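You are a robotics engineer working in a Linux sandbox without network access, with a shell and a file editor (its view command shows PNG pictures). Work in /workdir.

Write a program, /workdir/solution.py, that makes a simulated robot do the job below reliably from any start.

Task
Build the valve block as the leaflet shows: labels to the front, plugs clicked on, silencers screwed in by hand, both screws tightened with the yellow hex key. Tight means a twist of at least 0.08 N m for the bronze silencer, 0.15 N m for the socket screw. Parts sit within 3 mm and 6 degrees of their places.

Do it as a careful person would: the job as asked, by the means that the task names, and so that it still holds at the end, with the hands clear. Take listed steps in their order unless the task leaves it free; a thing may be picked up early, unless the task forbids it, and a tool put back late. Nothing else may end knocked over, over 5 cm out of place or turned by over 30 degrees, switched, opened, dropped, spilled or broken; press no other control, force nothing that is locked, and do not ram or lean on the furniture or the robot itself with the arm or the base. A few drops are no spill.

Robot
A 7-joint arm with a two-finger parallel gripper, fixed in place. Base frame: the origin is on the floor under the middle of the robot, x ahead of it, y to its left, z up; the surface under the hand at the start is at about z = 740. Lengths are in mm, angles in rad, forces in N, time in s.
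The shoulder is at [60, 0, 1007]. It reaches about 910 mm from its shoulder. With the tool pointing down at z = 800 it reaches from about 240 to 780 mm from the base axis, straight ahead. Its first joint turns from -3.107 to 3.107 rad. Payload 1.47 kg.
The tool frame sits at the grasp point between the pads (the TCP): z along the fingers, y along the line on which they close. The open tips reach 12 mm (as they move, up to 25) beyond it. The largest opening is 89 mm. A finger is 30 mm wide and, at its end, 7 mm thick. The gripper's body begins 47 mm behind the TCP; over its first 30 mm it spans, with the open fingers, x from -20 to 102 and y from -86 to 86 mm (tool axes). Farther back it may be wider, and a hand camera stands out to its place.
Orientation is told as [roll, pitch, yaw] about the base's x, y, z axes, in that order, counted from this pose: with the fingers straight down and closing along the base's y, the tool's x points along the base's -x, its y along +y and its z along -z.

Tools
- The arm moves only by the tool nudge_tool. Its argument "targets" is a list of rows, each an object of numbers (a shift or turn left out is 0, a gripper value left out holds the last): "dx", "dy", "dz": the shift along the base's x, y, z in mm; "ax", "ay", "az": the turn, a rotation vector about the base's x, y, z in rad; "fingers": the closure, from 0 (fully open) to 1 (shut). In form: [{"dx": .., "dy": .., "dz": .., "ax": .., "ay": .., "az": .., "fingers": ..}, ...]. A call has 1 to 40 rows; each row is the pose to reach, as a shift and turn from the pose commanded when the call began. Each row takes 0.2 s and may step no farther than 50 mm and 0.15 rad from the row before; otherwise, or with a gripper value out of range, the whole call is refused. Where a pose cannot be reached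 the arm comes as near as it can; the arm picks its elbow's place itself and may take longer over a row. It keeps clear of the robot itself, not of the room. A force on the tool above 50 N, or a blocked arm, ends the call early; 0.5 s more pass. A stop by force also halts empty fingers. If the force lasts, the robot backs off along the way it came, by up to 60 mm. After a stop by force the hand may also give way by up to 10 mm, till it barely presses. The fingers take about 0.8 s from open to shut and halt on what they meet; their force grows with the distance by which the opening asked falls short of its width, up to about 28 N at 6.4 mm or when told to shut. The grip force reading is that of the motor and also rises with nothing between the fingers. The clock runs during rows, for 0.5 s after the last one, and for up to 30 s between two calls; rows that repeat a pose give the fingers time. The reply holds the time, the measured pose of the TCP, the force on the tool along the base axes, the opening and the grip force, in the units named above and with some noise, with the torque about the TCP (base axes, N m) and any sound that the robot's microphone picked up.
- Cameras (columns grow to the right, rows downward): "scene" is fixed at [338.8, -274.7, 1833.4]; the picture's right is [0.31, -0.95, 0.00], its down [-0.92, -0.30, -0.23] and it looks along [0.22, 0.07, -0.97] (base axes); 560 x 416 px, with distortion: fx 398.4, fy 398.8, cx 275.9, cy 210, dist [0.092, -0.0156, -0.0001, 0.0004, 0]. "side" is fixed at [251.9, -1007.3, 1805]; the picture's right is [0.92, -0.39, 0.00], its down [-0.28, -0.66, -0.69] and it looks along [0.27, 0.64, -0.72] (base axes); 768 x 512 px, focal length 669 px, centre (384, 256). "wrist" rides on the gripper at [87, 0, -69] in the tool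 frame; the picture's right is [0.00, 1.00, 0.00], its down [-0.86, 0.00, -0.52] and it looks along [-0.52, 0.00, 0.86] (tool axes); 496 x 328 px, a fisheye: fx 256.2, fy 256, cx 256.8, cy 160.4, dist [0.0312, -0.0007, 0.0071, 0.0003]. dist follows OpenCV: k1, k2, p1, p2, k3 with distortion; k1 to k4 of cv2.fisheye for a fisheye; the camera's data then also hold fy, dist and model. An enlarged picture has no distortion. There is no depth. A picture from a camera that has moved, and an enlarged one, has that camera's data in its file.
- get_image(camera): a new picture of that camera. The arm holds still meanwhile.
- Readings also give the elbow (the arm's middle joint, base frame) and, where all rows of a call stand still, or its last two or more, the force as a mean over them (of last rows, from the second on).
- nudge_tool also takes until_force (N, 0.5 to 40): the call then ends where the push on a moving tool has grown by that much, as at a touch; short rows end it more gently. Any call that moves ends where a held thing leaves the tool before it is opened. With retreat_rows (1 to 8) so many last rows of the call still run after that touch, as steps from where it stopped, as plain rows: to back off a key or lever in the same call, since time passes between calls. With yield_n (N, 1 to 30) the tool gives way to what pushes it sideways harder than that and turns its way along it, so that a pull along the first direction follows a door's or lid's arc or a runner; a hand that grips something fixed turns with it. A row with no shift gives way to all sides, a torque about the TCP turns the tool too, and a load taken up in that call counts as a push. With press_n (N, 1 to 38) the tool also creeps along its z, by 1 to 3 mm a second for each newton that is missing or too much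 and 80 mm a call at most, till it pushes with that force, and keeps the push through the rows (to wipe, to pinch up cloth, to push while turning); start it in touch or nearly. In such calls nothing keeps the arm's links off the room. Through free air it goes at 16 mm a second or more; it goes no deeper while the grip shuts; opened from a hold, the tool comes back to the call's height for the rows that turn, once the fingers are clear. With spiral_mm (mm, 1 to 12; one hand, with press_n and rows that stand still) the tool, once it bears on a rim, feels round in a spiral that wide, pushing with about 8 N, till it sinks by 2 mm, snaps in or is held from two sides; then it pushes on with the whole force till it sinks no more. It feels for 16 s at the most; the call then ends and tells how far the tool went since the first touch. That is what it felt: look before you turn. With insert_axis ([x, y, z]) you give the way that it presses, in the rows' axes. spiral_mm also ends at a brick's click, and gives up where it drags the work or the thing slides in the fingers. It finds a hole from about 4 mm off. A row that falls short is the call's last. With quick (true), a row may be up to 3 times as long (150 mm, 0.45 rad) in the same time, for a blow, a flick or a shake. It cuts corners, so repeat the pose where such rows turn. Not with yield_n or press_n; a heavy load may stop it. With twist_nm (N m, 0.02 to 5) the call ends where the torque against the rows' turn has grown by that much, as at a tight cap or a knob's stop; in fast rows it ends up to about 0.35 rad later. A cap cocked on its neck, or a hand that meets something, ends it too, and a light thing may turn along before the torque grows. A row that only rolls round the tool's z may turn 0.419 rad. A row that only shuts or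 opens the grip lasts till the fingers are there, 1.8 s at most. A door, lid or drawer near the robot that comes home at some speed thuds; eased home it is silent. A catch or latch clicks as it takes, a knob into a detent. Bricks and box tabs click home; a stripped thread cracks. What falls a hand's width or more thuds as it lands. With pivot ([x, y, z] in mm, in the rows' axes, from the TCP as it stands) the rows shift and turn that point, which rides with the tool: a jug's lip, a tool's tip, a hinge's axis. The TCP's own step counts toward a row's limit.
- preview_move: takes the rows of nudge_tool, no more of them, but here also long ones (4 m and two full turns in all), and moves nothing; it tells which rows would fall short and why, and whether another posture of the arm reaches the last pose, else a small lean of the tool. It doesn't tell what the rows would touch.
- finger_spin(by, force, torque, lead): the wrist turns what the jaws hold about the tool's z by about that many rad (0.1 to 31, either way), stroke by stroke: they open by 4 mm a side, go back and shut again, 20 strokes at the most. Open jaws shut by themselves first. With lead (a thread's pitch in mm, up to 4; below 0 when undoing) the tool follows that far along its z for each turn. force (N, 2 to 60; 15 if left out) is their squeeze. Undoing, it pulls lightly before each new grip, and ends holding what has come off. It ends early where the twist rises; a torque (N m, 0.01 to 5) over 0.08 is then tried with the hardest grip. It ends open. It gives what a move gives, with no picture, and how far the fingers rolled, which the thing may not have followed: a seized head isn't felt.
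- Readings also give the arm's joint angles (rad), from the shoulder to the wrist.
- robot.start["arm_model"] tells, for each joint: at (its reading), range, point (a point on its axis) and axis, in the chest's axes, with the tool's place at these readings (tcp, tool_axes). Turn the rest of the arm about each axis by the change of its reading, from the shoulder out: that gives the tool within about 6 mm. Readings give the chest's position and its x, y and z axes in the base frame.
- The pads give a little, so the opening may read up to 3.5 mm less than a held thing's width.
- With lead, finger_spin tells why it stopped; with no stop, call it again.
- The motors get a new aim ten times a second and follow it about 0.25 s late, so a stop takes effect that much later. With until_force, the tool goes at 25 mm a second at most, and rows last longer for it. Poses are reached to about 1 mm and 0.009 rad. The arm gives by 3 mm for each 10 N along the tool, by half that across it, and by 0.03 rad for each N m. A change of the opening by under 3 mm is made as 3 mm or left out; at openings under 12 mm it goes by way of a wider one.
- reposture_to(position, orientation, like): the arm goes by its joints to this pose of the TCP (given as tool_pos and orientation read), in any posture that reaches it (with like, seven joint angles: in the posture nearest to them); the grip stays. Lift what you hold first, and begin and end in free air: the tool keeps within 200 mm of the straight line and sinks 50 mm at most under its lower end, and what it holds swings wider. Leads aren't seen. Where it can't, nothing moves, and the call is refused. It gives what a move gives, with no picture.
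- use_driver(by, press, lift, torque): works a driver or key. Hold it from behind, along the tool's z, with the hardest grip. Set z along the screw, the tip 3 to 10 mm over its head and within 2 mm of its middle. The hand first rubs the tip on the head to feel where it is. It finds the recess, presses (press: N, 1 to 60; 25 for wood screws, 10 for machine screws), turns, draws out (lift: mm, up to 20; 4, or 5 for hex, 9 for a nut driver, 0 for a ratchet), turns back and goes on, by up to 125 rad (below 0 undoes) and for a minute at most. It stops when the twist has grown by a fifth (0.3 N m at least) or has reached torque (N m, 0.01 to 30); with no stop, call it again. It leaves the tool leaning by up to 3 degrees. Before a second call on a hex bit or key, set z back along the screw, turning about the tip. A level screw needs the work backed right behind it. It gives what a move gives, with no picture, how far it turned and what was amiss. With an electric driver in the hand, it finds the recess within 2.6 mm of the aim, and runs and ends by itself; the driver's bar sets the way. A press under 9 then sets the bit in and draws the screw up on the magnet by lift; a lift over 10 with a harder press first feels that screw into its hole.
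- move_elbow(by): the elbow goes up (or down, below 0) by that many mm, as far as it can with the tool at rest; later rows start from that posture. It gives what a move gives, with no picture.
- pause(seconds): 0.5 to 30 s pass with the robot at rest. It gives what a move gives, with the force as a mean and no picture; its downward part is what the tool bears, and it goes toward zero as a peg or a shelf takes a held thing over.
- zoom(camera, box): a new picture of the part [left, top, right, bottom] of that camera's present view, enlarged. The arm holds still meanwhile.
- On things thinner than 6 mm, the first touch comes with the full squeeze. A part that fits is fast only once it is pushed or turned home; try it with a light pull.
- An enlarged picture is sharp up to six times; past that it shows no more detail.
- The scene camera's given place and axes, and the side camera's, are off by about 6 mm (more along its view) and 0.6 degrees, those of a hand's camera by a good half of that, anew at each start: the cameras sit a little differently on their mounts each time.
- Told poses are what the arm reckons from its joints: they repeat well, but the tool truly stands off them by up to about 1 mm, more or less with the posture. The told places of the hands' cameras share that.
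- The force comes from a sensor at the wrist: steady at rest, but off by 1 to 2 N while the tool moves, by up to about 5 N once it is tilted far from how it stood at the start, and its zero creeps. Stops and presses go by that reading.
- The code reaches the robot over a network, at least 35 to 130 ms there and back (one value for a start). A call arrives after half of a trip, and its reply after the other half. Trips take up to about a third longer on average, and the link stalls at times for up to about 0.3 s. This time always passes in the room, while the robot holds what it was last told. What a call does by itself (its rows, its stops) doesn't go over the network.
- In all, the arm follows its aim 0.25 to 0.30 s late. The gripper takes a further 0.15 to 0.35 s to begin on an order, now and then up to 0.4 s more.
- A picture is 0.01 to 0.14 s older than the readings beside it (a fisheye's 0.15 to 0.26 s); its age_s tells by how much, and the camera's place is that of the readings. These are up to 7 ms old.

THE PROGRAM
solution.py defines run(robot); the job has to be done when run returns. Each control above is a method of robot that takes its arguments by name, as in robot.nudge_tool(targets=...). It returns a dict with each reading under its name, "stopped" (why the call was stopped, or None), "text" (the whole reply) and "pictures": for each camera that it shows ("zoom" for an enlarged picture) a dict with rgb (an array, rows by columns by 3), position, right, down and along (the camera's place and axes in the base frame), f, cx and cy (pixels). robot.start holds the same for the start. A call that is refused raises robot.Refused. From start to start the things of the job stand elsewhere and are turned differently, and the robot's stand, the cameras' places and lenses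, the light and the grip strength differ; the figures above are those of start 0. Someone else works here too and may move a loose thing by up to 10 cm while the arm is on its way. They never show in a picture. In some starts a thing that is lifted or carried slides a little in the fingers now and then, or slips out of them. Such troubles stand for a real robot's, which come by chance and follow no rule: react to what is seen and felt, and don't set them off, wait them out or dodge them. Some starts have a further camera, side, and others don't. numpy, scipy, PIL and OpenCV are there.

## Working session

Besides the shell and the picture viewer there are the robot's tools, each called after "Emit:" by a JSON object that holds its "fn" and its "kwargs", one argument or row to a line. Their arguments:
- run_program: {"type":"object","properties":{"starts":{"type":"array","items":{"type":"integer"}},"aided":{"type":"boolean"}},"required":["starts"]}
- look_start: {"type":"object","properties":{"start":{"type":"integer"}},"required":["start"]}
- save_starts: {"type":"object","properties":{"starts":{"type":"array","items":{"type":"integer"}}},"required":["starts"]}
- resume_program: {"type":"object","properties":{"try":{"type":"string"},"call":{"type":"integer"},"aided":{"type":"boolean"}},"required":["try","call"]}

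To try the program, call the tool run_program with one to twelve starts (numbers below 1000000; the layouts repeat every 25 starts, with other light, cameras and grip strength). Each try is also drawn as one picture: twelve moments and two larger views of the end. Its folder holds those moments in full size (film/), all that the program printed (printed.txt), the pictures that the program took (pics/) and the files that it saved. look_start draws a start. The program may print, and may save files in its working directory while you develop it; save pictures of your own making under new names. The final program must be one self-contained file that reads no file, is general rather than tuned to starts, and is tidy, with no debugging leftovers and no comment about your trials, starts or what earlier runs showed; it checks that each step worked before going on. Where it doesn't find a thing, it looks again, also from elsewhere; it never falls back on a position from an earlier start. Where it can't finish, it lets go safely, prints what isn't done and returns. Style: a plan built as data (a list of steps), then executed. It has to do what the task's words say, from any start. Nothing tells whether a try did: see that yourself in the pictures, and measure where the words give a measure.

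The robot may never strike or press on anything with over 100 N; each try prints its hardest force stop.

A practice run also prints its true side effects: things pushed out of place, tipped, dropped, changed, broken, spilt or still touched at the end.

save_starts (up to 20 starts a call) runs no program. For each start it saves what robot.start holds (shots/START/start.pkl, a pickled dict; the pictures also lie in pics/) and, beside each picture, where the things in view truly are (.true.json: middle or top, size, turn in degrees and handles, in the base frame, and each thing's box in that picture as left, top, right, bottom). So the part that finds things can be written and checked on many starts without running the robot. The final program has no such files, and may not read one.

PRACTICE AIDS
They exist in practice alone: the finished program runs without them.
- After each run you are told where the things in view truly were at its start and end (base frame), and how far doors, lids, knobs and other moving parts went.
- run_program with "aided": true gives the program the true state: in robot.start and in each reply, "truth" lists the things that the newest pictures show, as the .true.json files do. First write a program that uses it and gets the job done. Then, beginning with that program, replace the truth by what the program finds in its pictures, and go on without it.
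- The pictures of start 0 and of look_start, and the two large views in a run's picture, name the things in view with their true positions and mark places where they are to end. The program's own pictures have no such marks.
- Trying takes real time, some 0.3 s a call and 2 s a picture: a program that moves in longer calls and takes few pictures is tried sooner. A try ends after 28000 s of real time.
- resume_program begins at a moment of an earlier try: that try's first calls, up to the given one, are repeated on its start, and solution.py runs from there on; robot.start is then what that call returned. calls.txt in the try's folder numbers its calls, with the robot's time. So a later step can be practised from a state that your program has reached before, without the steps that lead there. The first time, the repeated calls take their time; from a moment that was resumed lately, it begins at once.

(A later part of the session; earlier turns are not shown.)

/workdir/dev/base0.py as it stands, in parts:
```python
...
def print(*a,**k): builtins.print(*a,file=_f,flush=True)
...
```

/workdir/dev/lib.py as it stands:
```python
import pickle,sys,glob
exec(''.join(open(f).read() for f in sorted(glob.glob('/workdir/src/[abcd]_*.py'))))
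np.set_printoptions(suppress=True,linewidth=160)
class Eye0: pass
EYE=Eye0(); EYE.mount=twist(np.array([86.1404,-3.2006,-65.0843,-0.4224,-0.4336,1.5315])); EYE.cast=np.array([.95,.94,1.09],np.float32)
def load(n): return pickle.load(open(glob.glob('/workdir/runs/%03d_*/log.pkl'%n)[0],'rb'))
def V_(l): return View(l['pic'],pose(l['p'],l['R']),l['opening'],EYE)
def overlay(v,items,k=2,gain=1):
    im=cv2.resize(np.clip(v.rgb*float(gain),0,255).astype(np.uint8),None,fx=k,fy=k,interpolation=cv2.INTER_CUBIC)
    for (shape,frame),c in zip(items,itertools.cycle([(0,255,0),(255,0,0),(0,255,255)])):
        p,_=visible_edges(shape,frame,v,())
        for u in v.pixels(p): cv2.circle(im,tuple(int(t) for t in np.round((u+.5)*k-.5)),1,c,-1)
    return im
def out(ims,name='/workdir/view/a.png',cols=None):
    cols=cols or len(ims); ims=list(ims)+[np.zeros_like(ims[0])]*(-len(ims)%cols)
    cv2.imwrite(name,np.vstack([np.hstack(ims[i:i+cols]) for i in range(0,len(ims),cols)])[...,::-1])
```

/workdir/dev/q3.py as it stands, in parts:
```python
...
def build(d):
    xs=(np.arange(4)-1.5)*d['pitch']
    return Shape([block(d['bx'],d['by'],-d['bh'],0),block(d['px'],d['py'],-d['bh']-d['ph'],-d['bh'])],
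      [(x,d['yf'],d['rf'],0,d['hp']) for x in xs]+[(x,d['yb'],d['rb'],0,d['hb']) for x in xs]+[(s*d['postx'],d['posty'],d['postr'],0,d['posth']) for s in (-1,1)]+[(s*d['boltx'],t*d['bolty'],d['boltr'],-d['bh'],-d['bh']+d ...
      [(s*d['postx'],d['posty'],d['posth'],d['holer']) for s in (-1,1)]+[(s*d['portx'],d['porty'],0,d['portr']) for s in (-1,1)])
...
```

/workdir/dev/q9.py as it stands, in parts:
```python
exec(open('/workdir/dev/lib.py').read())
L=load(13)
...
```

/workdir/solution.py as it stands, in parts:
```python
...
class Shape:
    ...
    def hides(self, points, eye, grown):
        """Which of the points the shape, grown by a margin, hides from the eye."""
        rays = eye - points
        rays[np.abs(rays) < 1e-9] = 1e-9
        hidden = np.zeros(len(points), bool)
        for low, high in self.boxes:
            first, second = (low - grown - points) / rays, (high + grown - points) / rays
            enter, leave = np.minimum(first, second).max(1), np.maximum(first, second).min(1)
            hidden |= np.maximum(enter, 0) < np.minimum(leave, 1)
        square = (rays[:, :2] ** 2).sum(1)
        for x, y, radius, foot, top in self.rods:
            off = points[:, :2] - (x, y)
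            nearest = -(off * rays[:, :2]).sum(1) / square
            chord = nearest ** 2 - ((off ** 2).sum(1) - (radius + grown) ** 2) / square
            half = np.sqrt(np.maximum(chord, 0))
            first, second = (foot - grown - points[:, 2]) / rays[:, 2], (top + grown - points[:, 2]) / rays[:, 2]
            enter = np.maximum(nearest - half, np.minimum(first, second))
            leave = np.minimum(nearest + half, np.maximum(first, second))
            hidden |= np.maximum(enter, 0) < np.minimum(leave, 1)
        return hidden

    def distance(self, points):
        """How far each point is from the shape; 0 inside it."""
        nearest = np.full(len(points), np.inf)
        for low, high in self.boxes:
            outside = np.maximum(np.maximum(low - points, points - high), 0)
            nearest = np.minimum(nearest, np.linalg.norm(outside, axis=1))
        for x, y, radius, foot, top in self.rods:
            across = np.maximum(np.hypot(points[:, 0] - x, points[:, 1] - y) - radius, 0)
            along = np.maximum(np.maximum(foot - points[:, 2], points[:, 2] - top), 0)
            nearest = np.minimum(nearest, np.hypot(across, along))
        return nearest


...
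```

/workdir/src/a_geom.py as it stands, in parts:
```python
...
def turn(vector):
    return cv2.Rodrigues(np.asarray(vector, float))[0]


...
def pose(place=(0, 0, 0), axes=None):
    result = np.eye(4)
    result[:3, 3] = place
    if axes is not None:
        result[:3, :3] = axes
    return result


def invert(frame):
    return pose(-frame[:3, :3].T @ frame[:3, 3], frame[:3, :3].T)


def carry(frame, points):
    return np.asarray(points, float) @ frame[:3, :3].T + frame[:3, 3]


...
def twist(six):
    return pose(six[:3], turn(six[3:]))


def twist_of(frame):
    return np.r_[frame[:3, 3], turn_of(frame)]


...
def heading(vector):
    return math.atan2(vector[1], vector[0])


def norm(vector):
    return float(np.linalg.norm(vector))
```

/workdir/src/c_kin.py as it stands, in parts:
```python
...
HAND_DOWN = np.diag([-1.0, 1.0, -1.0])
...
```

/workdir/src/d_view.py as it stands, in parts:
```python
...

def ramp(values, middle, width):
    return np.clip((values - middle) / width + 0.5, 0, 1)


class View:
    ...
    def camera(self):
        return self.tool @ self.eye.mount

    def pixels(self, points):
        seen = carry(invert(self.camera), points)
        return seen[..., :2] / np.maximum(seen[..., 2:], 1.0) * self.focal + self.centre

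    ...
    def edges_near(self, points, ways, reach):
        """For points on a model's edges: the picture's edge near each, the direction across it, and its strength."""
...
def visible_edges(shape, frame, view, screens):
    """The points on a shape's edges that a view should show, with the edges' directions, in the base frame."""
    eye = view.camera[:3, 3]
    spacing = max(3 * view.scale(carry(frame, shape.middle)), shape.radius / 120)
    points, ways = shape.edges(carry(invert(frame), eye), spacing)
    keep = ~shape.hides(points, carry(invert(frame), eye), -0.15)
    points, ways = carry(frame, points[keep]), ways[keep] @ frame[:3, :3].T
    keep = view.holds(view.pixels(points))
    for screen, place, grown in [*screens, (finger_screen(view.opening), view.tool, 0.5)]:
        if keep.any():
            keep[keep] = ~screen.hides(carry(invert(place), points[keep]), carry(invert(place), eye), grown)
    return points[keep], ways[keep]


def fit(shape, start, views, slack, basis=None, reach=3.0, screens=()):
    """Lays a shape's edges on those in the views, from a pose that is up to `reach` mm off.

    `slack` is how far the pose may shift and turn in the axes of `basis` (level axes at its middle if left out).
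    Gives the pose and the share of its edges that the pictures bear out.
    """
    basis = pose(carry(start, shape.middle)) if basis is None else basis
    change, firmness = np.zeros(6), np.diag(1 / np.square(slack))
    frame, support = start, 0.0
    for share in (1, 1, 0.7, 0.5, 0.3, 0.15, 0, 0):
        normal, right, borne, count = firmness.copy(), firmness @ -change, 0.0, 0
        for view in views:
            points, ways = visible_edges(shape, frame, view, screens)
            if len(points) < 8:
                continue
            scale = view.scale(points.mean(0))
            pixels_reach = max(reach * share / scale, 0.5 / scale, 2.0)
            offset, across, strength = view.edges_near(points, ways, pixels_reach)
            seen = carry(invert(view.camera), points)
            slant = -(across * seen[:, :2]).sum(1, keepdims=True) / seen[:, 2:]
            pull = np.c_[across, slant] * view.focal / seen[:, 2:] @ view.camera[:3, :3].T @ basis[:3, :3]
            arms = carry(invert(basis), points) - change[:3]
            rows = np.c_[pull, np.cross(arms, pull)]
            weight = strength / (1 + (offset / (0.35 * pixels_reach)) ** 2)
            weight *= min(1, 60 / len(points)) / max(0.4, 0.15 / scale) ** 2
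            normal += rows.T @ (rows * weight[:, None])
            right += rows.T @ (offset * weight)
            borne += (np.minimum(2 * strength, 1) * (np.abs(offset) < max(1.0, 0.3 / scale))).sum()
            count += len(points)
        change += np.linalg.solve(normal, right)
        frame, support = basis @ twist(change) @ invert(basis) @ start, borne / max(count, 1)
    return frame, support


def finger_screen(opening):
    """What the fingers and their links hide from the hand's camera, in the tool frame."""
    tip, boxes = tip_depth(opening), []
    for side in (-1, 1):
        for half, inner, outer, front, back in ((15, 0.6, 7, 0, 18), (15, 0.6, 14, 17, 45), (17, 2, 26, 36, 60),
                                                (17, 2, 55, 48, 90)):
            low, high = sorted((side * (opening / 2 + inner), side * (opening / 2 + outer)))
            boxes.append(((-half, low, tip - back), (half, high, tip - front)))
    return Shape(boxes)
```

```bash
cd /workdir && cat > src/b_shape.py <<'E'
# ---------------------------------------------------------------- shapes

CORNERS = np.array(list(itertools.product((0, 1), repeat=3)))


def block(x, y, foot, top, at=(0, 0), rounding=0.0):
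    return np.array([at[0] - x / 2, at[1] - y / 2, foot]), np.array([at[0] + x / 2, at[1] + y / 2, top]), rounding


def rod(radius, foot, top, at=(0, 0), rounding=(0.0, 0.0)):
    return np.array(at, float), radius, foot, top, rounding


class Shape:
    """A rigid thing made of blocks and upright rods.

    Rims (x, y, z, radius) are the mouths of holes: they show in a picture but hide nothing.
    """

    def __init__(self, blocks=(), rods=(), rims=()):
        self.blocks, self.rods, self.rims = list(blocks), list(rods), list(rims)
        angles = np.arange(12) * math.pi / 6
        self.hull = np.array([low + corner * (high - low) for low, high, _ in self.blocks for corner in CORNERS] +
                             [(at[0] + radius * math.cos(angle), at[1] + radius * math.sin(angle), z)
                              for at, radius, foot, top, _ in self.rods for z in (foot, top) for angle in angles])
        self.middle = (self.hull.min(0) + self.hull.max(0)) / 2
        self.radius = np.linalg.norm(self.hull - self.middle, axis=1).max()
        self.sampled = {}

    def creases(self, spacing):
        """Along all edges: the middle of the rounding, the edge's way, the two faces' normals, and the rounding."""
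        if spacing in self.sampled:
            return self.sampled[spacing]
        rows = []

        def add(points, *others):
            rows.append(np.hstack([points] + [np.broadcast_to(other, points.shape) for other in others]))

        def circle(at, radius, z, side, rounding):
            count = max(8, int(2 * math.pi * radius / spacing))
            angles = np.arange(count) * 2 * math.pi / count
            out = np.c_[np.cos(angles), np.sin(angles), np.zeros(count)]
            return np.r_[at, z - side * rounding] + out * (radius - rounding), np.cross(Z, out), out

        for low, high, rounding in self.blocks:
            size = high - low - 2 * rounding
            for corner, axis in itertools.product(CORNERS, range(3)):
                if not corner[axis]:
                    count = int(size[axis] / spacing)
                    way, first, second = np.roll(np.eye(3), -axis, 0)
                    along = np.outer((np.arange(count) + 0.5) / max(count, 1), way * size)
                    add(low + rounding + corner * size + along, way, first * (2 * corner - 1),
                        second * (2 * corner - 1), rounding)
        for at, radius, foot, top, roundings in self.rods:
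            for z, side, rounding in zip((foot, top), (-1, 1), roundings):
                add(*circle(at, radius, z, side, rounding), side * Z, rounding)
        for x, y, z, radius in self.rims:
            add(*circle((x, y), radius, z, 0, 0)[:2], Z, Z, 0)
        self.sampled[spacing] = np.split(np.vstack(rows), 5, axis=1)
        return self.sampled[spacing]

    def edges(self, eye, spacing):
        """Points on the edges and outlines that the eye can see, with the edges' ways."""
        cores, ways, first, second, rounding = self.creases(2 ** (round(3 * math.log2(spacing)) / 3))
        rays, between = eye - cores, (first + second) / math.sqrt(2)
        grazed = np.cross(ways, rays)
        grazed *= np.sign((grazed * between).sum(1, keepdims=True)) / np.linalg.norm(grazed, axis=1, keepdims=True)
        facing = np.c_[(rays * first).sum(1), (rays * second).sum(1)] > 0
        outline = facing[:, 0] != facing[:, 1]
        keep = outline | (facing[:, 0] & (rounding[:, 0] < 1.5))
        points, ways = [(cores + rounding * np.where(outline[:, None], grazed, between))[keep]], [ways[keep]]
        for at, radius, foot, top, roundings in self.rods:
            off = eye[:2] - at
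            heights = np.arange(foot + roundings[0] + spacing / 2, top - roundings[1], spacing)
            for side in (-1, 1) if norm(off) > radius else ():
                angle = heading(off) + side * math.acos(radius / norm(off))
                points.append(np.r_[at + radius * np.array([math.cos(angle), math.sin(angle)]), 0] + np.outer(heights, Z))
                ways.append(np.outer(np.ones_like(heights), Z))
        points, ways = np.vstack(points), np.vstack(ways)
        keep = ~self.hides(points, eye, -0.15)
        return points[keep], ways[keep]

    def hides(self, points, eye, grown):
        """Which of the points the shape, grown by a margin, hides from the eye."""
        rays = eye - points
        rays[np.abs(rays) < 1e-9] = 1e-9
        hidden = np.zeros(len(points), bool)
        for low, high, rounding in self.blocks:
            more = grown - 0.3 * rounding
            first, second = (low - more - points) / rays, (high + more - points) / rays
            enter, leave = np.minimum(first, second).max(1), np.maximum(first, second).min(1)
            hidden |= np.maximum(enter, 0) < np.minimum(leave, 1)
        square = (rays[:, :2] ** 2).sum(1)
        for at, radius, foot, top, roundings in self.rods:
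            more, off = grown - 0.3 * max(roundings), points[:, :2] - at
            nearest = -(off * rays[:, :2]).sum(1) / square
            half = np.sqrt(np.maximum(nearest ** 2 - ((off ** 2).sum(1) - (radius + more) ** 2) / square, 0))
            first, second = (foot - more - points[:, 2]) / rays[:, 2], (top + more - points[:, 2]) / rays[:, 2]
            enter = np.maximum(nearest - half, np.minimum(first, second))
            leave = np.minimum(nearest + half, np.maximum(first, second))
            hidden |= np.maximum(enter, 0) < np.minimum(leave, 1)
        return hidden

    def distance(self, points):
        """How far each point is from the shape; 0 inside it."""
        nearest = np.full(len(points), np.inf)
        for low, high, _ in self.blocks:
            outside = np.maximum(np.maximum(low - points, points - high), 0)
            nearest = np.minimum(nearest, np.linalg.norm(outside, axis=1))
        for at, radius, foot, top, _ in self.rods:
            across = np.maximum(np.linalg.norm(points[:, :2] - at, axis=1) - radius, 0)
            along = np.maximum(np.maximum(foot - points[:, 2], points[:, 2] - top), 0)
            nearest = np.minimum(nearest, np.hypot(across, along))
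        return nearest


E
python - <<'E'
s=open('/workdir/src/d_view.py').read()
s=s.replace("""    keep = ~shape.hides(points, carry(invert(frame), eye), -0.15)
    points, ways = carry(frame, points[keep]), ways[keep] @ frame[:3, :3].T
""","""    points, ways = carry(frame, points), ways @ frame[:3, :3].T
""")
s=s.replace("""            low, high = sorted((side * (opening / 2 + inner), side * (opening / 2 + outer)))
            boxes.append(((-half, low, tip - back), (half, high, tip - front)))
    return Shape(boxes)""","""            at = (0, side * (opening + inner + outer) / 2)
            blocks.append(block(2 * half, outer - inner, tip - back, tip - front, at))
    return Shape(blocks)""").replace("tip, boxes = tip_depth","tip, blocks = tip_depth")
open('/workdir/src/d_view.py','w').write(s)
E
cat > dev/dims2.py <<'E'
exec(open('/workdir/dev/lib.py').read())
from scipy.spatial import cKDTree
def fitdims(items,build,D,fixed=(),prior=(3,3,3,.05,.05,.05),reaches=(10,8,6,4,3,3,2.5)):
    """items: (view, frame) ; every view has its own pose with the prior"""
    names=[n for n in D if n not in fixed]; D=dict(D); D0=dict(D); nd=len(names)
    E=np.zeros((len(items),6)); pr=np.array(prior,float)
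    mid=pose(build(D).middle)
    def frames(E): return [f@mid@twist(e)@invert(mid) for (v,f),e in zip(items,E)]
    for reach in reaches:
        sh=build(D); meas=[]
        for (v,_),f in zip(items,frames(E)):
            p,w=visible_edges(sh,f,v,()); o,n,g=v.edges_near(p,w,reach)
            k=g>0.1; wt=g/(1+(o/(.4*reach))**2)*min(1,200/len(p))
            meas.append(((v.pixels(p)+n*o[:,None])[k],n[k],np.sqrt(wt[k])/.4,v.pixels(p)[k]))
        def one(sh,i,f):
            v=items[i][0]; u,n,wt,u0=meas[i]
            p,w=visible_edges(sh,f,v,()); px=v.pixels(p); al=v.pixels(p+.1*w)-px; al/=np.linalg.norm(al,axis=1,keepdims=True); ac=np.c_[-al[:,1],al[:,0]]
            d,j=cKDTree(np.c_[px,6*ac]).query(np.c_[u0,6*n])
            return ((px[j]-u)*ac[j]).sum(1)*wt, d<2.5
        J=[];r=[]
        shs=[build({**D,nm:D[nm]+.03}) for nm in names]
        for i,f in enumerate(frames(E)):
            r0,_=one(sh,i,f); Ji=np.zeros((len(r0),nd+E.size))
            for j in range(nd):
                r1,ok=one(shs[j],i,f); Ji[:,j]=np.where(ok,(r1-r0)/.03,0)
            for j in range(6):
                e=np.zeros(6); h=e[j]=.02 if j<3 else .0003
                r1,ok=one(sh,i,f@mid@twist(e)@invert(mid)); Ji[:,nd+6*i+j]=np.where(ok,(r1-r0)/h,0)
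            J.append(Ji); r.append(r0)
        J=np.vstack(J); r=np.concatenate(r)
        P=np.r_[np.full(nd,1/1. if reach<9 else 100),np.tile(1/pr,len(items))]; x=np.r_[[D[n]-D0[n] for n in names],E.ravel()]
        dx=-np.linalg.solve(J.T@J+np.diag(P**2),J.T@r+P**2*x)
        for j,nm in enumerate(names): D[nm]+=dx[j]
        E+=dx[nd:].reshape(-1,6)
    print({k:round(float(x),2) for k,x in D.items()},'rms',np.sqrt((r**2).mean()).round(2)); print(E.round(3))
    return D,frames(E),[overlay(v,[(build(D),f)],1) for (v,_),f in zip(items,frames(E))]
def at(x,y,yaw,z=740): return pose((x,y,z),turn(Z*math.radians(yaw)))
E
cat > dev/q10.py <<'E'
exec(open('/workdir/dev/dims2.py').read())
L5,L11,L12,L16=load(5),load(11),load(12),load(16)
ims=[]
valve=lambda D:Shape([block(D['w'],D['m']+D['l']/2,0,D['h'],(0,(D['m']-D['l']/2)/2),D['r']),block(D['w'],D['l']/2-D['m'],0,D['h'],(0,(D['m']+D['l']/2)/2),D['r']),block(D['tw'],D['tl'],D['h']-D['tr'],D['th'],(0,D['ty']),D['tr'])])
D=dict(w=22,l=52,h=34,m=2,r=.7,tw=10,tl=8,th=41,ty=14,tr=.6)
its=[(V_(L11[1]),at(657.2,72.8,-76)),(V_(L12[1]),at(657.2,72.8,-76))]
for L in (L11,L12):
    v=V_(L[3]); its.append((v,v.tool@pose((-.6,0,32.5),HAND_DOWN)))
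ims+=fitdims(its,valve,D,fixed=['l'])[2]
plug=lambda D:Shape([block(D['w'],D['l'],0,D['h'],rounding=D['r'])],[rod(D['lr'],D['h'],D['lh'],rounding=(0,D['lo']))])
D=dict(w=18,l=20,h=24,r=.6,lr=3,lh=26,lo=1.6)
its=[(V_(L11[5]),at(645.2,9.3,-99)),(V_(L12[8]),at(575,-.65,-92.6))]
for L,i in ((L11,7),(L12,10)):
    v=V_(L[i]); its.append((v,v.tool@pose((-.6,0,31),HAND_DOWN)))
ims+=fitdims(its,plug,D,fixed=['l'])[2]
key=lambda D:Shape([block(D['l'],D['w'],106-D['h'],106,rounding=D['r'])],[rod(D['s'],46,106-D['h'])])
D=dict(l=76,w=16,h=16,r=3.5,s=3.2)
its=[(V_(l),at(711,-446,-59,748)) for l in (L5[14],L5[15],L16[0],L16[1],L16[2])][:4]
ims+=fitdims(its,key,D,fixed=['l'],reaches=(14,12,10,8,6,4,3,3))[2]
out(ims,cols=4)
E
python dev/q10.py
```

```text
{'w': 21.63, 'l': 52.0, 'h': 34.18, 'm': 1.75, 'r': 0.06, 'tw': 9.27, 'tl': 7.35, 'th': 40.7, 'ty': 14.18, 'tr': -0.85} rms 0.46
[[ 0.872  0.2   -1.852 -0.    -0.004 -0.006]
 [ 0.728 -0.138 -1.477  0.    -0.003  0.006]
 [ 1.105  0.083 -0.983 -0.001  0.01   0.011]
 [ 1.512  0.01  -0.893  0.005  0.008  0.004]]
{'w': 17.92, 'l': 20.0, 'h': 24.45, 'r': 0.55, 'lr': 3.05, 'lh': 25.45, 'lo': -0.1} rms 0.54
[[ 1.417  0.094 -2.51  -0.     0.003 -0.001]
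 [ 1.192  0.123 -1.946  0.006  0.002  0.001]
 [ 1.436  0.106 -1.148  0.001  0.006  0.003]
 [ 1.498  0.098 -1.194  0.002  0.001  0.002]]
{'l': 76.0, 'w': 15.64, 'h': 17.83, 'r': 4.49, 's': 3.33} rms 0.97
[[-1.611 -7.139  2.459 -0.069  0.009  0.016]
 [-2.025 -5.219  1.401 -0.077  0.016  0.025]
 [-0.153 -1.916  2.283 -0.043 -0.021 -0.018]
 [-5.681  0.148  3.878 -0.012  0.039 -0.016]]
```

View /workdir/view/a.png

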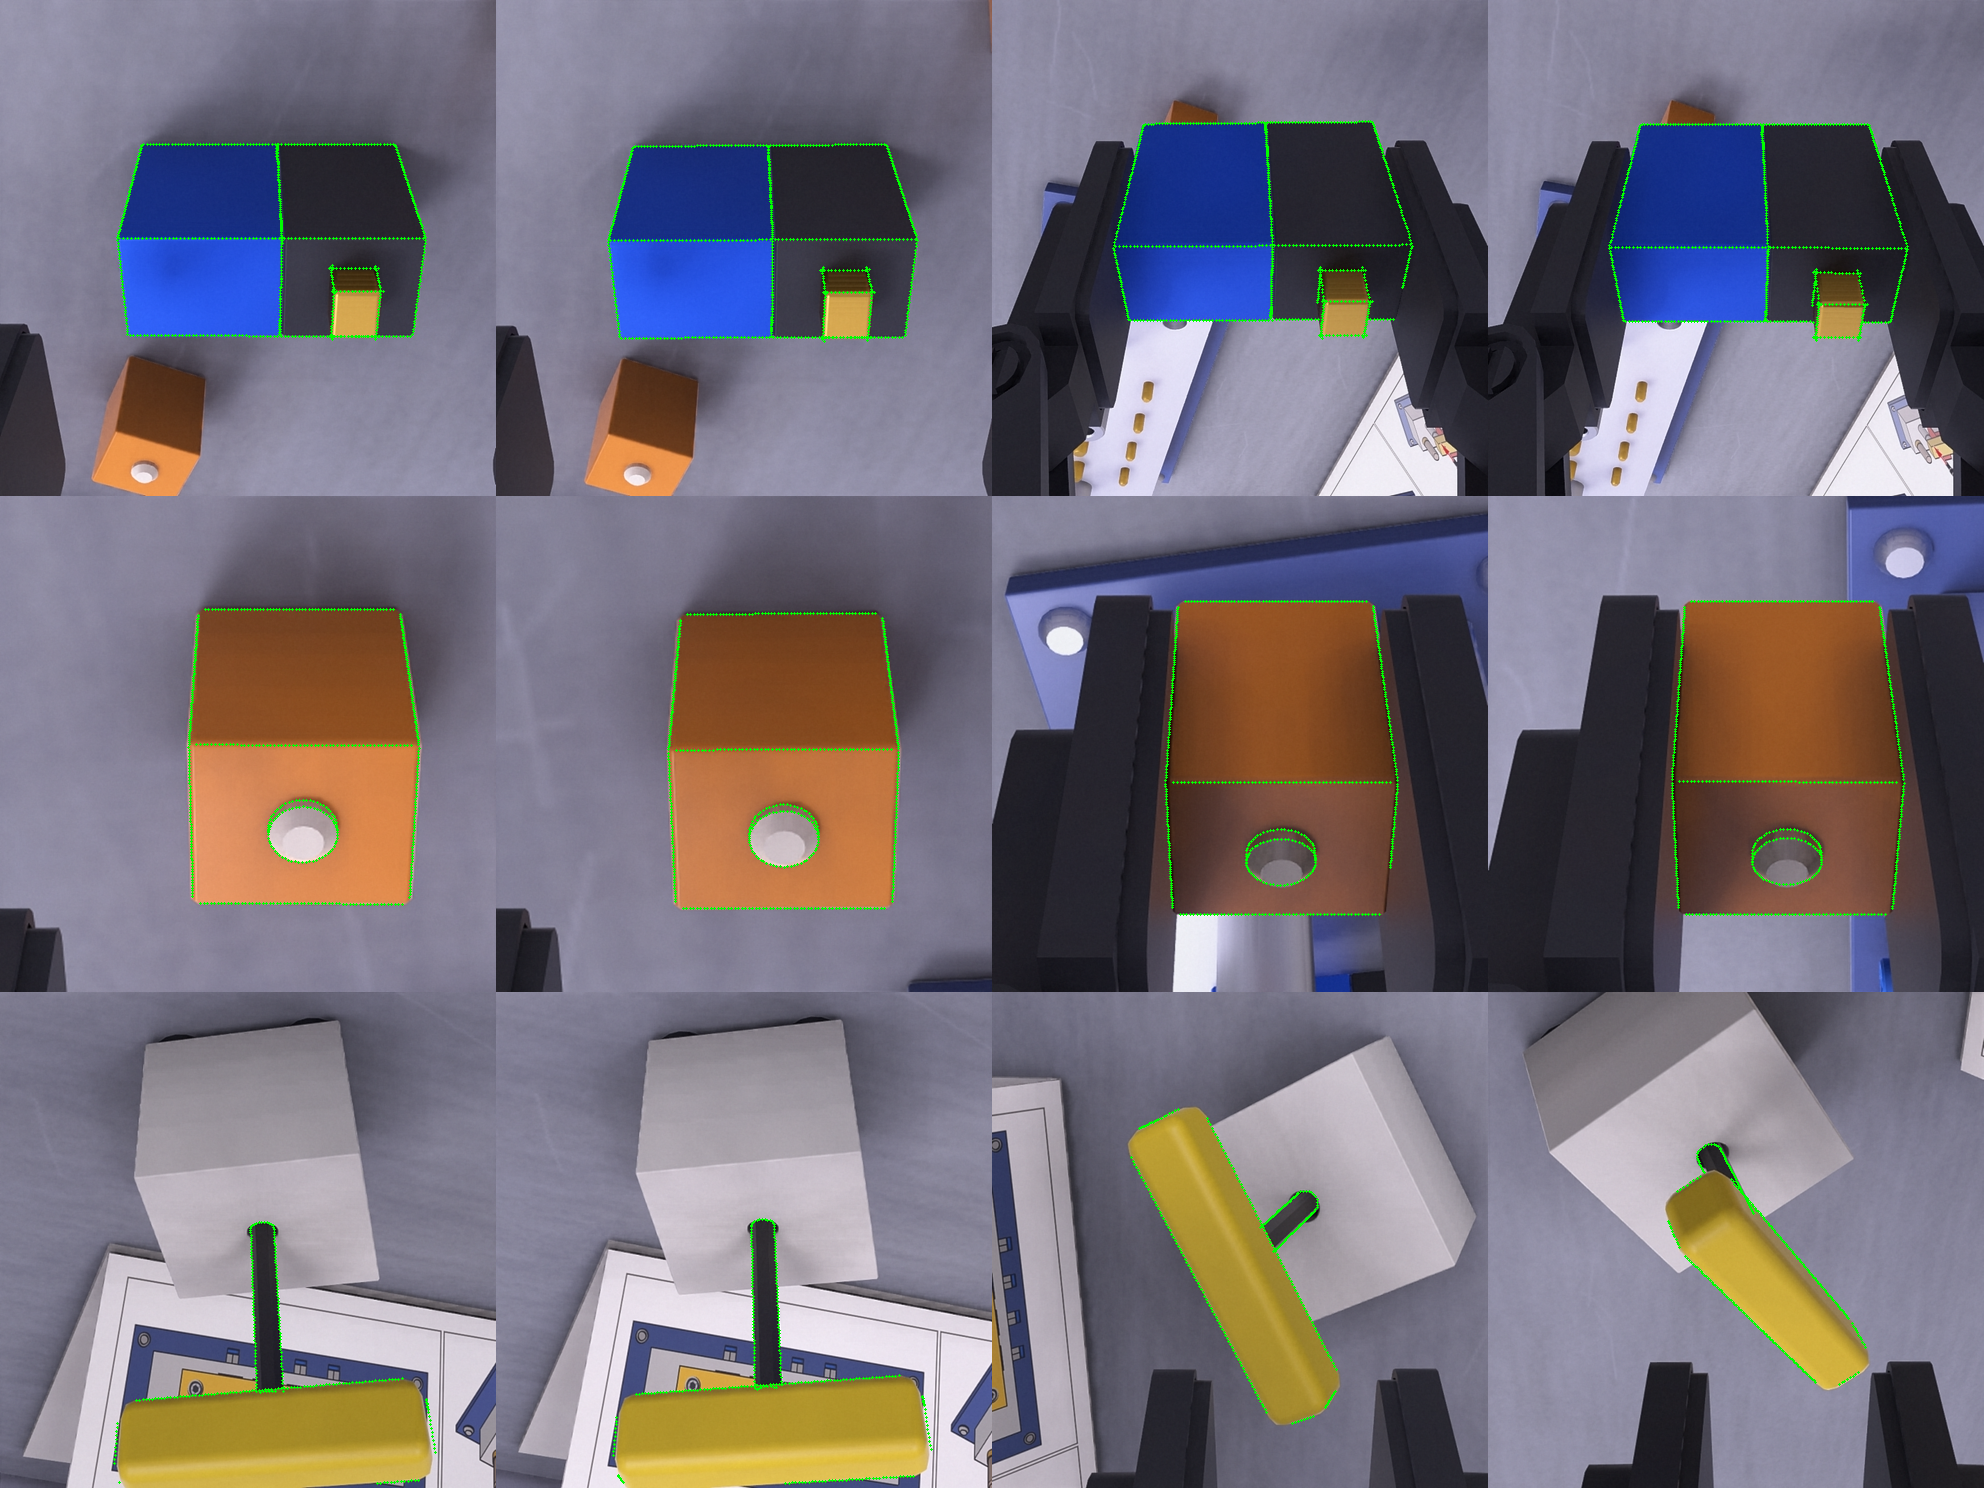

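```bash
cd /workdir && cat > dev/q10.py <<'E'
exec(open('/workdir/dev/dims2.py').read())
L5,L11,L12,L13,L14,L16=load(5),load(11),load(12),load(13),load(14),load(16)
ims=[]
PR=(3,3,.15,.003,.003,.05)
valve=lambda D:Shape([block(D['w'],D['m']+D['l']/2,D['f'],D['h'],(0,(D['m']-D['l']/2)/2),D['r']),block(D['w'],D['l']/2-D['m'],D['f'],D['h'],(0,(D['m']+D['l']/2)/2),D['r']),block(D['tw'],D['tl'],D['h'],D['th'],(0,D['ty']),0)])
D=dict(w=22,l=52,h=34,f=0,m=2,r=.5,tw=10,tl=8,th=41,ty=14)
its=[(V_(L11[1]),at(657.2,72.8,-76)),(V_(L12[1]),at(657.2,72.8,-76))]+[(V_(l),at(657.2,72.8,-76)) for l in L5[:2]]
for L in (L11,L12):
    v=V_(L[3]); its.append((v,v.tool@pose((-.6,0,32.5),HAND_DOWN)))
ims+=fitdims(its,valve,D,fixed=['r','h'],prior=PR)[2][2:]
plug=lambda D:Shape([block(D['w'],D['l'],D['f'],D['h'],rounding=D['r'])],[rod(D['lr'],D['h'],D['lh'],rounding=(0,D['lo']))])
D=dict(w=18,l=20,h=24,f=0,r=.5,lr=3,lh=26,lo=1.6)
its=[(V_(L11[5]),at(645.2,9.3,-99)),(V_(L12[8]),at(575,-.65,-92.6))]+[(V_(l),at(645.2,9.3,-99)) for l in L5[3:5]]
for L,i in ((L11,7),(L12,10)):
    v=V_(L[i]); its.append((v,v.tool@pose((-.6,0,31),HAND_DOWN)))
ims+=fitdims(its,plug,D,fixed=['r','h','lo'],prior=PR)[2][2:]
key=lambda D:Shape([block(D['l'],D['w'],106-D['h'],106,rounding=D['r']),block(D['a'],D['a'],D['b'],44)],[rod(D['s'],44,106-D['h'])],[(0,0,44,D['o'])])
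D=dict(l=76,w=16,h=16,r=4,s=3.2,a=64,b=-7,o=4.3)
its=[(V_(l),at(711,-446,-59,748)) for l in (L5[14],L16[0],L16[1],L16[2])]
ims+=fitdims(its,key,D,fixed=[],prior=(3,3,.3,.003,.003,.03),reaches=(14,12,10,8,6,4,3,3))[2]
out(ims,cols=4)
E
python dev/q10.py
```

```text
{'w': 21.66, 'l': 51.61, 'h': 34.0, 'f': -0.1, 'm': 1.76, 'r': 0.5, 'tw': 9.61, 'tl': 7.63, 'th': 40.51, 'ty': 14.09} rms 0.55
[[-0.032  0.184 -0.39   0.004 -0.005 -0.004]
 [-0.166 -0.124 -0.027  0.006 -0.004  0.009]
 [ 0.372 -0.281 -0.424  0.005  0.     0.005]
 [ 0.407  0.288  0.612  0.008  0.005  0.003]
 [ 0.174  0.057  0.032  0.003  0.009  0.017]
 [ 0.61  -0.034  0.084  0.008  0.008  0.007]]
{'w': 17.79, 'l': 19.88, 'h': 24.0, 'f': -0.22, 'r': 0.5, 'lr': 3.03, 'lh': 26.13, 'lo': 1.6} rms 0.58
[[ 0.703  0.118 -1.097  0.005  0.005  0.   ]
 [ 0.584  0.107 -0.693  0.006  0.003  0.   ]
 [ 0.628  0.102  1.572  0.002  0.002 -0.005]
 [ 0.321 -0.052  0.193  0.001 -0.006 -0.007]
 [ 0.89   0.071 -0.279  0.     0.006  0.002]
 [ 0.927  0.073 -0.295  0.002  0.002  0.002]]
{'l': 75.93, 'w': 15.81, 'h': 17.41, 'r': 3.88, 's': 3.38, 'a': 63.8, 'b': -4.24, 'o': 4.59} rms 0.49
[[-0.724 -0.34  -0.021  0.001  0.001 -0.008]
 [-0.648 -0.46   0.662 -0.003 -0.001 -0.007]
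 [-0.573 -0.585 -0.018 -0.001  0.002 -0.009]
 [-0.636 -0.579 -0.453 -0.005 -0.002 -0.006]]
```

View /workdir/view/a.png

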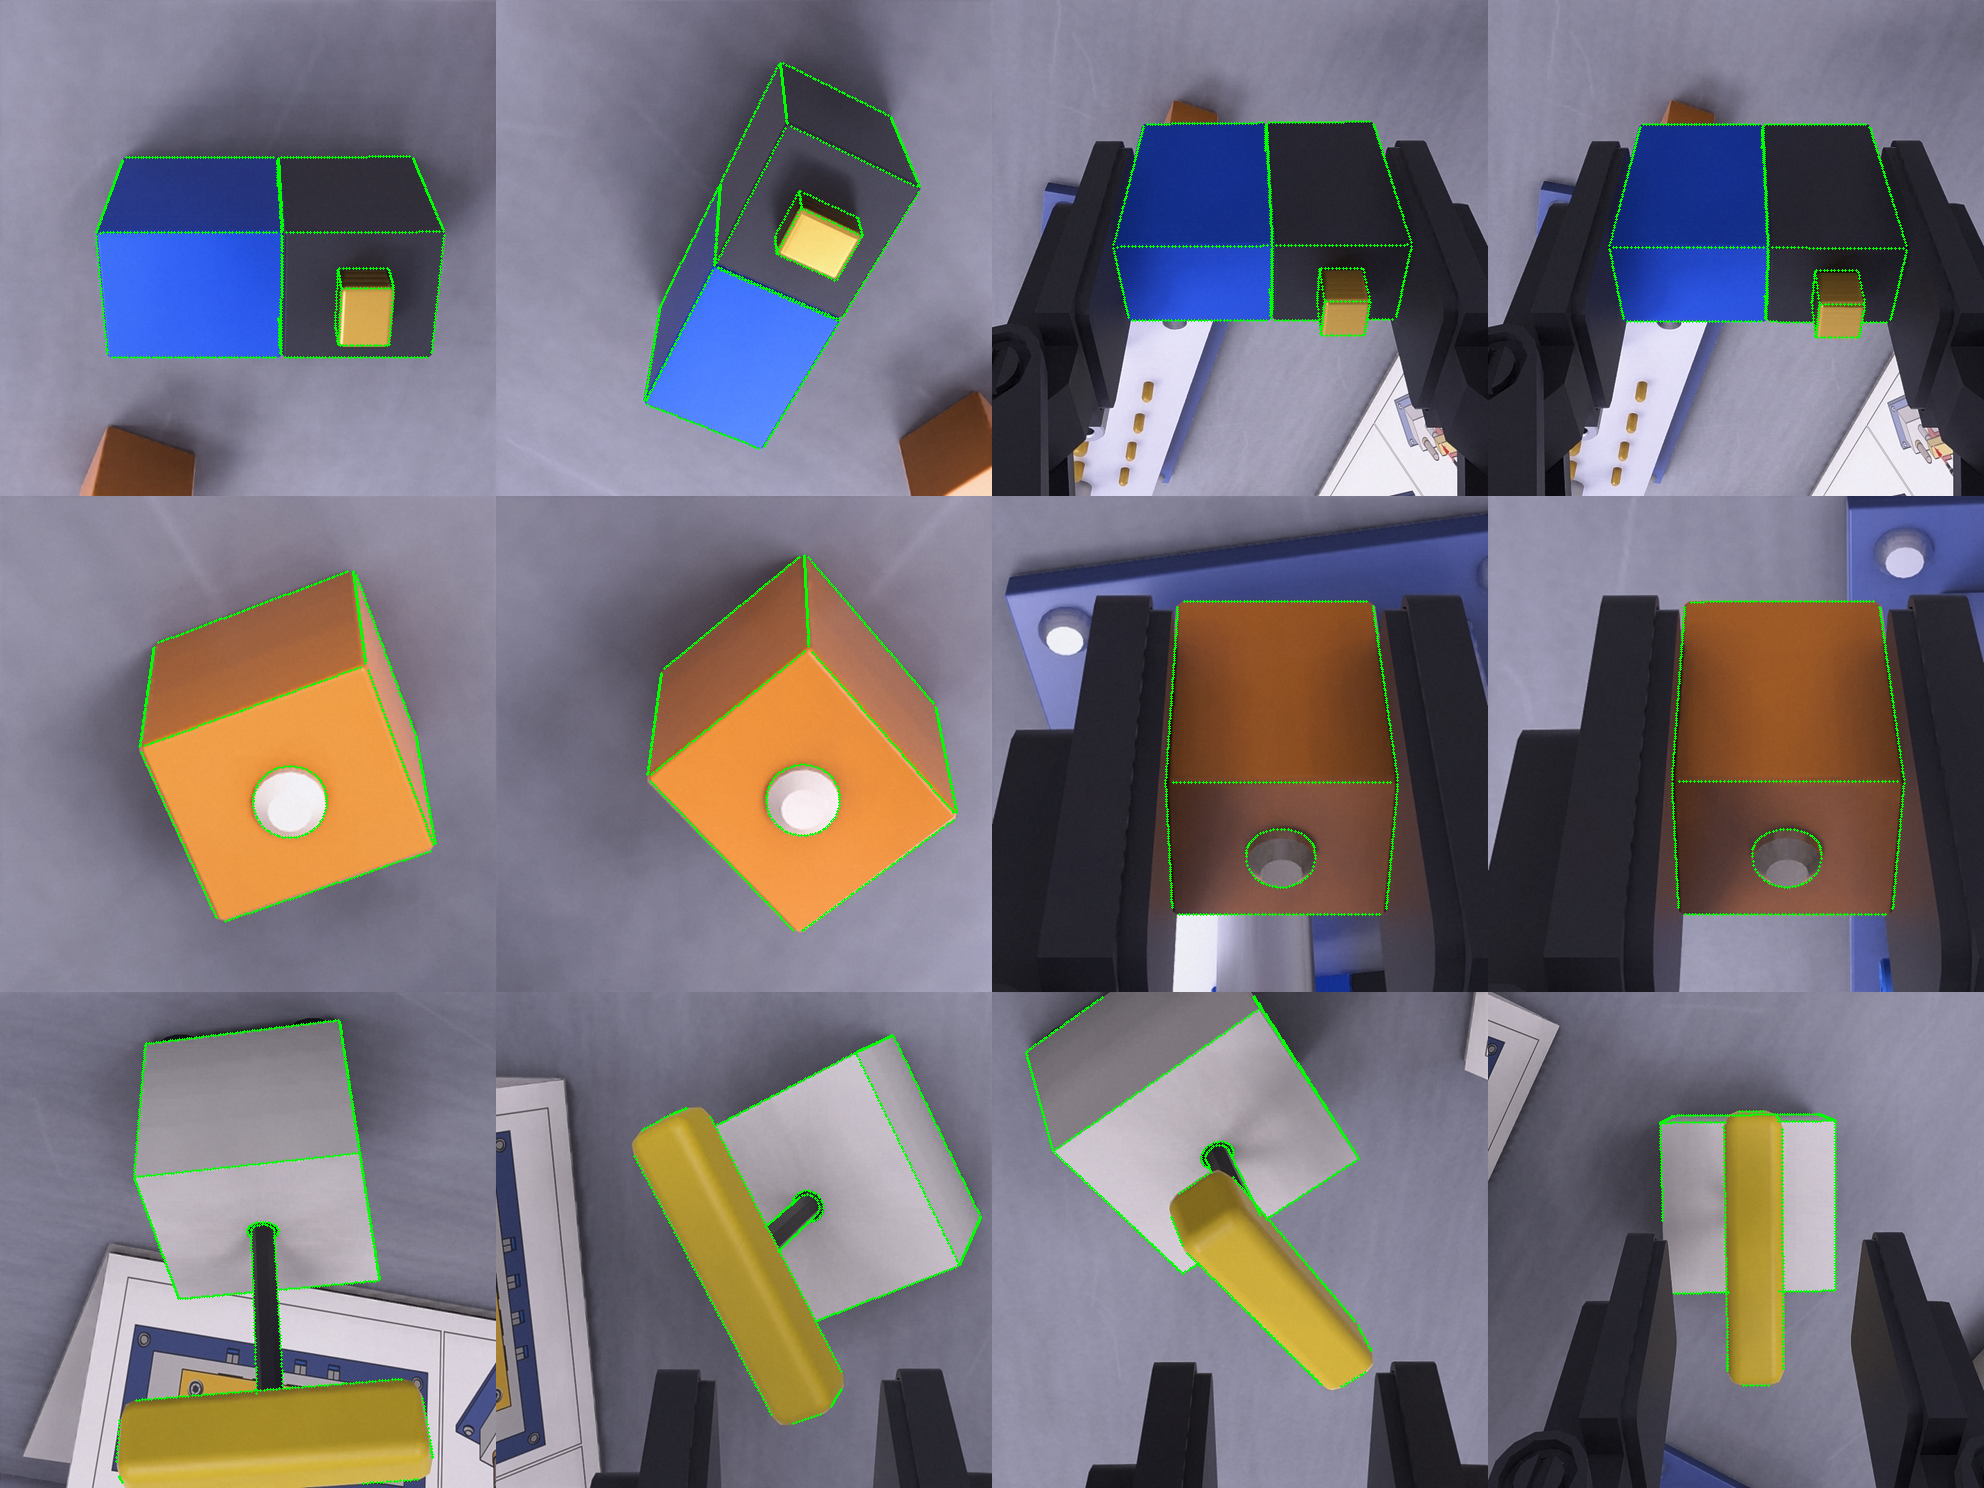

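```bash
cd /workdir && python - <<'E'
s=open('/workdir/src/d_view.py').read()
a=s.index("def fit("); b=s.index("def finger_screen")
s=s[:a]+'''def fit(shape, start, views, slack, basis=None, reach=3.0, screens=()):
    """Lays a shape's edges on those in the views, from a pose that is up to `reach` mm off.

    `slack` is how far the pose may shift and turn in the axes of `basis` (level axes at its middle if left out).
    Gives the pose and the share of its edges that the pictures bear out.
    """
    basis = pose(carry(start, shape.middle)) if basis is None else basis
    change, firmness = np.zeros(6), np.diag(1 / np.square(slack))
    frame, support = start, 0.0
    for share in (1, 1, 0.7, 0.5, 0.3, 0.15, 0, 0):
        normal, right, borne, count = firmness.copy(), firmness @ -change, 0.0, 0
        for view in views:
            points, ways = visible_edges(shape, frame, view, screens)
            if len(points) < 8:
                continue
            middle, scale = points.mean(0), view.scale(points.mean(0))
            pixels_reach = max(reach * share / scale, 0.6 / scale, 2.0)
            offset, across, strength = view.edges_near(points, ways, pixels_reach)
            seen = carry(invert(view.camera), points)
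            slant = -(across * seen[:, :2]).sum(1, keepdims=True) / seen[:, 2:]
            pull = np.c_[across, slant] * view.focal / seen[:, 2:] @ view.camera[:3, :3].T
            rows = np.c_[pull @ basis[:3, :3], np.cross(carry(invert(basis), points) - change[:3], pull @ basis[:3, :3])]
            weight = strength / (1 + (offset / (0.35 * pixels_reach)) ** 2) * min(1, 150 / len(points)) / 0.5 ** 2
            # Light and blur bias all edges of one picture alike: allow for a small false shift, zoom and turn.
            spread = math.sqrt(((points - middle) ** 2).sum(1).mean())
            bias = max(EDGE_BIAS, 0.3 * scale) * np.c_[pull, np.cross(points - middle, pull) / spread,
                                                       pull @ (middle - view.camera[:3, 3]) / spread]
            rows, shared = np.c_[rows, offset], bias.T * weight
            sums = rows.T @ (rows * weight[:, None])
            sums -= (shared @ rows).T @ np.linalg.solve(shared @ bias + np.eye(7), shared @ rows)
            normal, right = normal + sums[:6, :6], right + sums[:6, 6]
            borne += (np.minimum(2 * strength, 1) * (np.abs(offset) < max(1.0, 0.35 / scale))).sum()
            count += len(points)
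        change += np.linalg.solve(normal, right)
        frame, support = basis @ twist(change) @ invert(basis) @ start, borne / max(count, 1)
    return frame, support


'''+s[b:]
s=s.replace("\n\ndef ramp(","EDGE_BIAS = 0.12\n\n\ndef ramp(",1)
open('/workdir/src/d_view.py','w').write(s)
E
cat > dev/q11.py <<'E'
exec(open('/workdir/dev/dims2.py').read())
L=load(16)
KEY=Shape([block(76,15.9,88.4,106,rounding=3.9)],[rod(3.3,0,88.4)])
K=at(711,-446,-59,748)@twist(np.array([-.65,-.5,0,0,0,-.008]))
T=pose((708.5,-441.5,857.1),Rotation.from_euler('xyz',[.028,.442,2.107]).as_matrix()@HAND_DOWN)
H=invert(T)@K; print(H.round(3))
mid=carry(H,(0,0,97)); 
ax=H[:3,2]*[1,0,1]; ax/=norm(ax); R=np.c_[np.cross(-Y,ax),-Y,ax]; H1=pose(mid*[1,0,1]-97*ax,R); print(H1.round(3))
v=V_(L[4]); W,s=fit(KEY,v.tool@H1,[v],[2,.5,2,.003,.05,.003],basis=v.tool@pose(mid))
H2=invert(v.tool)@W; print(H2.round(3),s,twist_of(H2).tolist())
out([overlay(v,[(KEY,W),(KEY,v.tool@H1)])])
E
python dev/q11.py
```

```text
[[  0.904   0.003   0.428 -42.602]
 [ -0.009  -1.      0.025  -2.162]
 [  0.428  -0.027  -0.904 100.518]
 [  0.      0.      0.      1.   ]]
[[  0.904  -0.      0.428 -42.615]
 [ -0.     -1.      0.      0.   ]
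 [  0.428  -0.     -0.904 100.546]
 [  0.      0.      0.      1.   ]]
[[  0.895   0.      0.446 -45.423]
 [  0.     -1.      0.      0.013]
 [  0.446  -0.     -0.895 100.934]
 [  0.      0.      0.      1.   ]] 0.95522386 [-45.42335332663174, 0.013154184164250182, 100.93351511234829, -3.057637327543271, -0.0003638431977758749, -0.7197123722613987]
```

```bash
cd /workdir && cat runs/*/log.txt | grep -o "stop stopped.*\|stop [a-z].*" | sed 's/row [0-9]*/row N/' | sort | uniq -c; grep -h -o "'[^']*'" runs/*/log.txt | sed 's/[-0-9.]\+/N/g' | sort | uniq -c | sort -rn | head -30; grep -h -o '"[^"]*"' runs/*/log.txt | sed 's/[-0-9.]\+/N/g' | sort | uniq -c | sort -rn | head; python - <<'E'
import pickle
s=pickle.load(open('/workdir/shots/0/start.pkl','rb'))
print({k:(v if k not in('pictures','text','arm_model') else '...') for k,v in s.items()})
print({k:(v if k!='rgb' else 0) for k,v in s['pictures']['wrist'].items()})
E
```

```text
      7 stop stopped in row N: it sank and bears again, or is held from two sides; the commanded pose is now the measured one
      4 stop stopped in row N: the force on the tool changed by as much as was asked; the commanded pose now lies on the row's line, as far along as the tool got
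      2 stop stopped in row N: the force on the tool passed its limit at 50 N (the readings are from after the stop); the commanded pose is now the measured one
      1 stop the grip shut on nothing
      6 stop the jaws are shut, and hold nothing
      2 stop the twist at the wrist rose to the torque asked for
     46 'mean force: [N, N, N]'
     23 's z of: [N, N]", '
     16 'yaw'
     16 'tilt'
     16 'strokes: N'
     16 'size'
     16 'name'
     16 'foot_top_z'
     16 'fingers rolled: N'
     16 'centre'
     10 ', '
      6 'stopped: the jaws are shut, and hold nothing'
      6 'air valve'
      3 'indicator plug'
      2 'stopped: the twist at the wrist rose to the torque asked for'
      2 'socket screw'
      2 's z of: [N, N]", "stopped in row N: the force on the tool changed by as much as was asked; the commanded pose now lies on the row'
      2 'out of reach, approached as far as the arm can: row N (row N: the arm is stretched; short by N mm and N rad)'
      2 'bronze silencer'
      2 'N times; it has an f, cx and cy of its own'
      2 ', "stopped in row N: the force on the tool changed by as much as was asked; the commanded pose now lies on the row'
      1 'stopped: the grip shut on nothing'
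      1 'leaflet'
      1 'clamp bar'
      1 'blanking block'
     79 "joints allow a turn about the tool's z of: [N, N]"
      4 "stopped in row N: the force on the tool changed by as much as was asked; the commanded pose now lies on the row's line, as far along as the tool got"
{'stopped': None, 'text': '...', 'time': 0.0, 'tool_pos': [455.1, 84.0, 1031.2], 'orientation': [0.0, 0.0, 0.0], 'wrist_force': [0.0, 0.0, 0.0], 'moment': [0.0, 0.0, 0.0], 'opening': 88.8, 'finger_force': 0.0, 'joint angles': [0.944, -0.325, -0.641, 2.115, -0.199, 1.295, -2.758], 'elbow': [53.9, -62.0, 1298.1], 'chest position': [-0.0, -0.0, 1007.0], 'chest axes': [[1.0, 0.0004, 0.0], [-0.0004, 1.0, 0.0], [0.0, 0.0, 1.0]], 'pictures': '...', 'arm_model': '...'}
{'position': array([ 368.1,   83.9, 1100.6]), 'right': array([4.0e-04, 1.0e+00, 1.1e-03]), 'down': array([ 0.8568, -0.0009,  0.5158]), 'along': array([ 5.158e-01,  7.000e-04, -8.568e-01]), 'f': 256.2, 'cx': 256.8, 'cy': 160.4, 'fy': 256.0, 'dist': array([ 0.0312, -0.0007,  0.0071,  0.0003]), 'model': 'fisheye', 'age_s': 0.241, 'rgb': 0}
```

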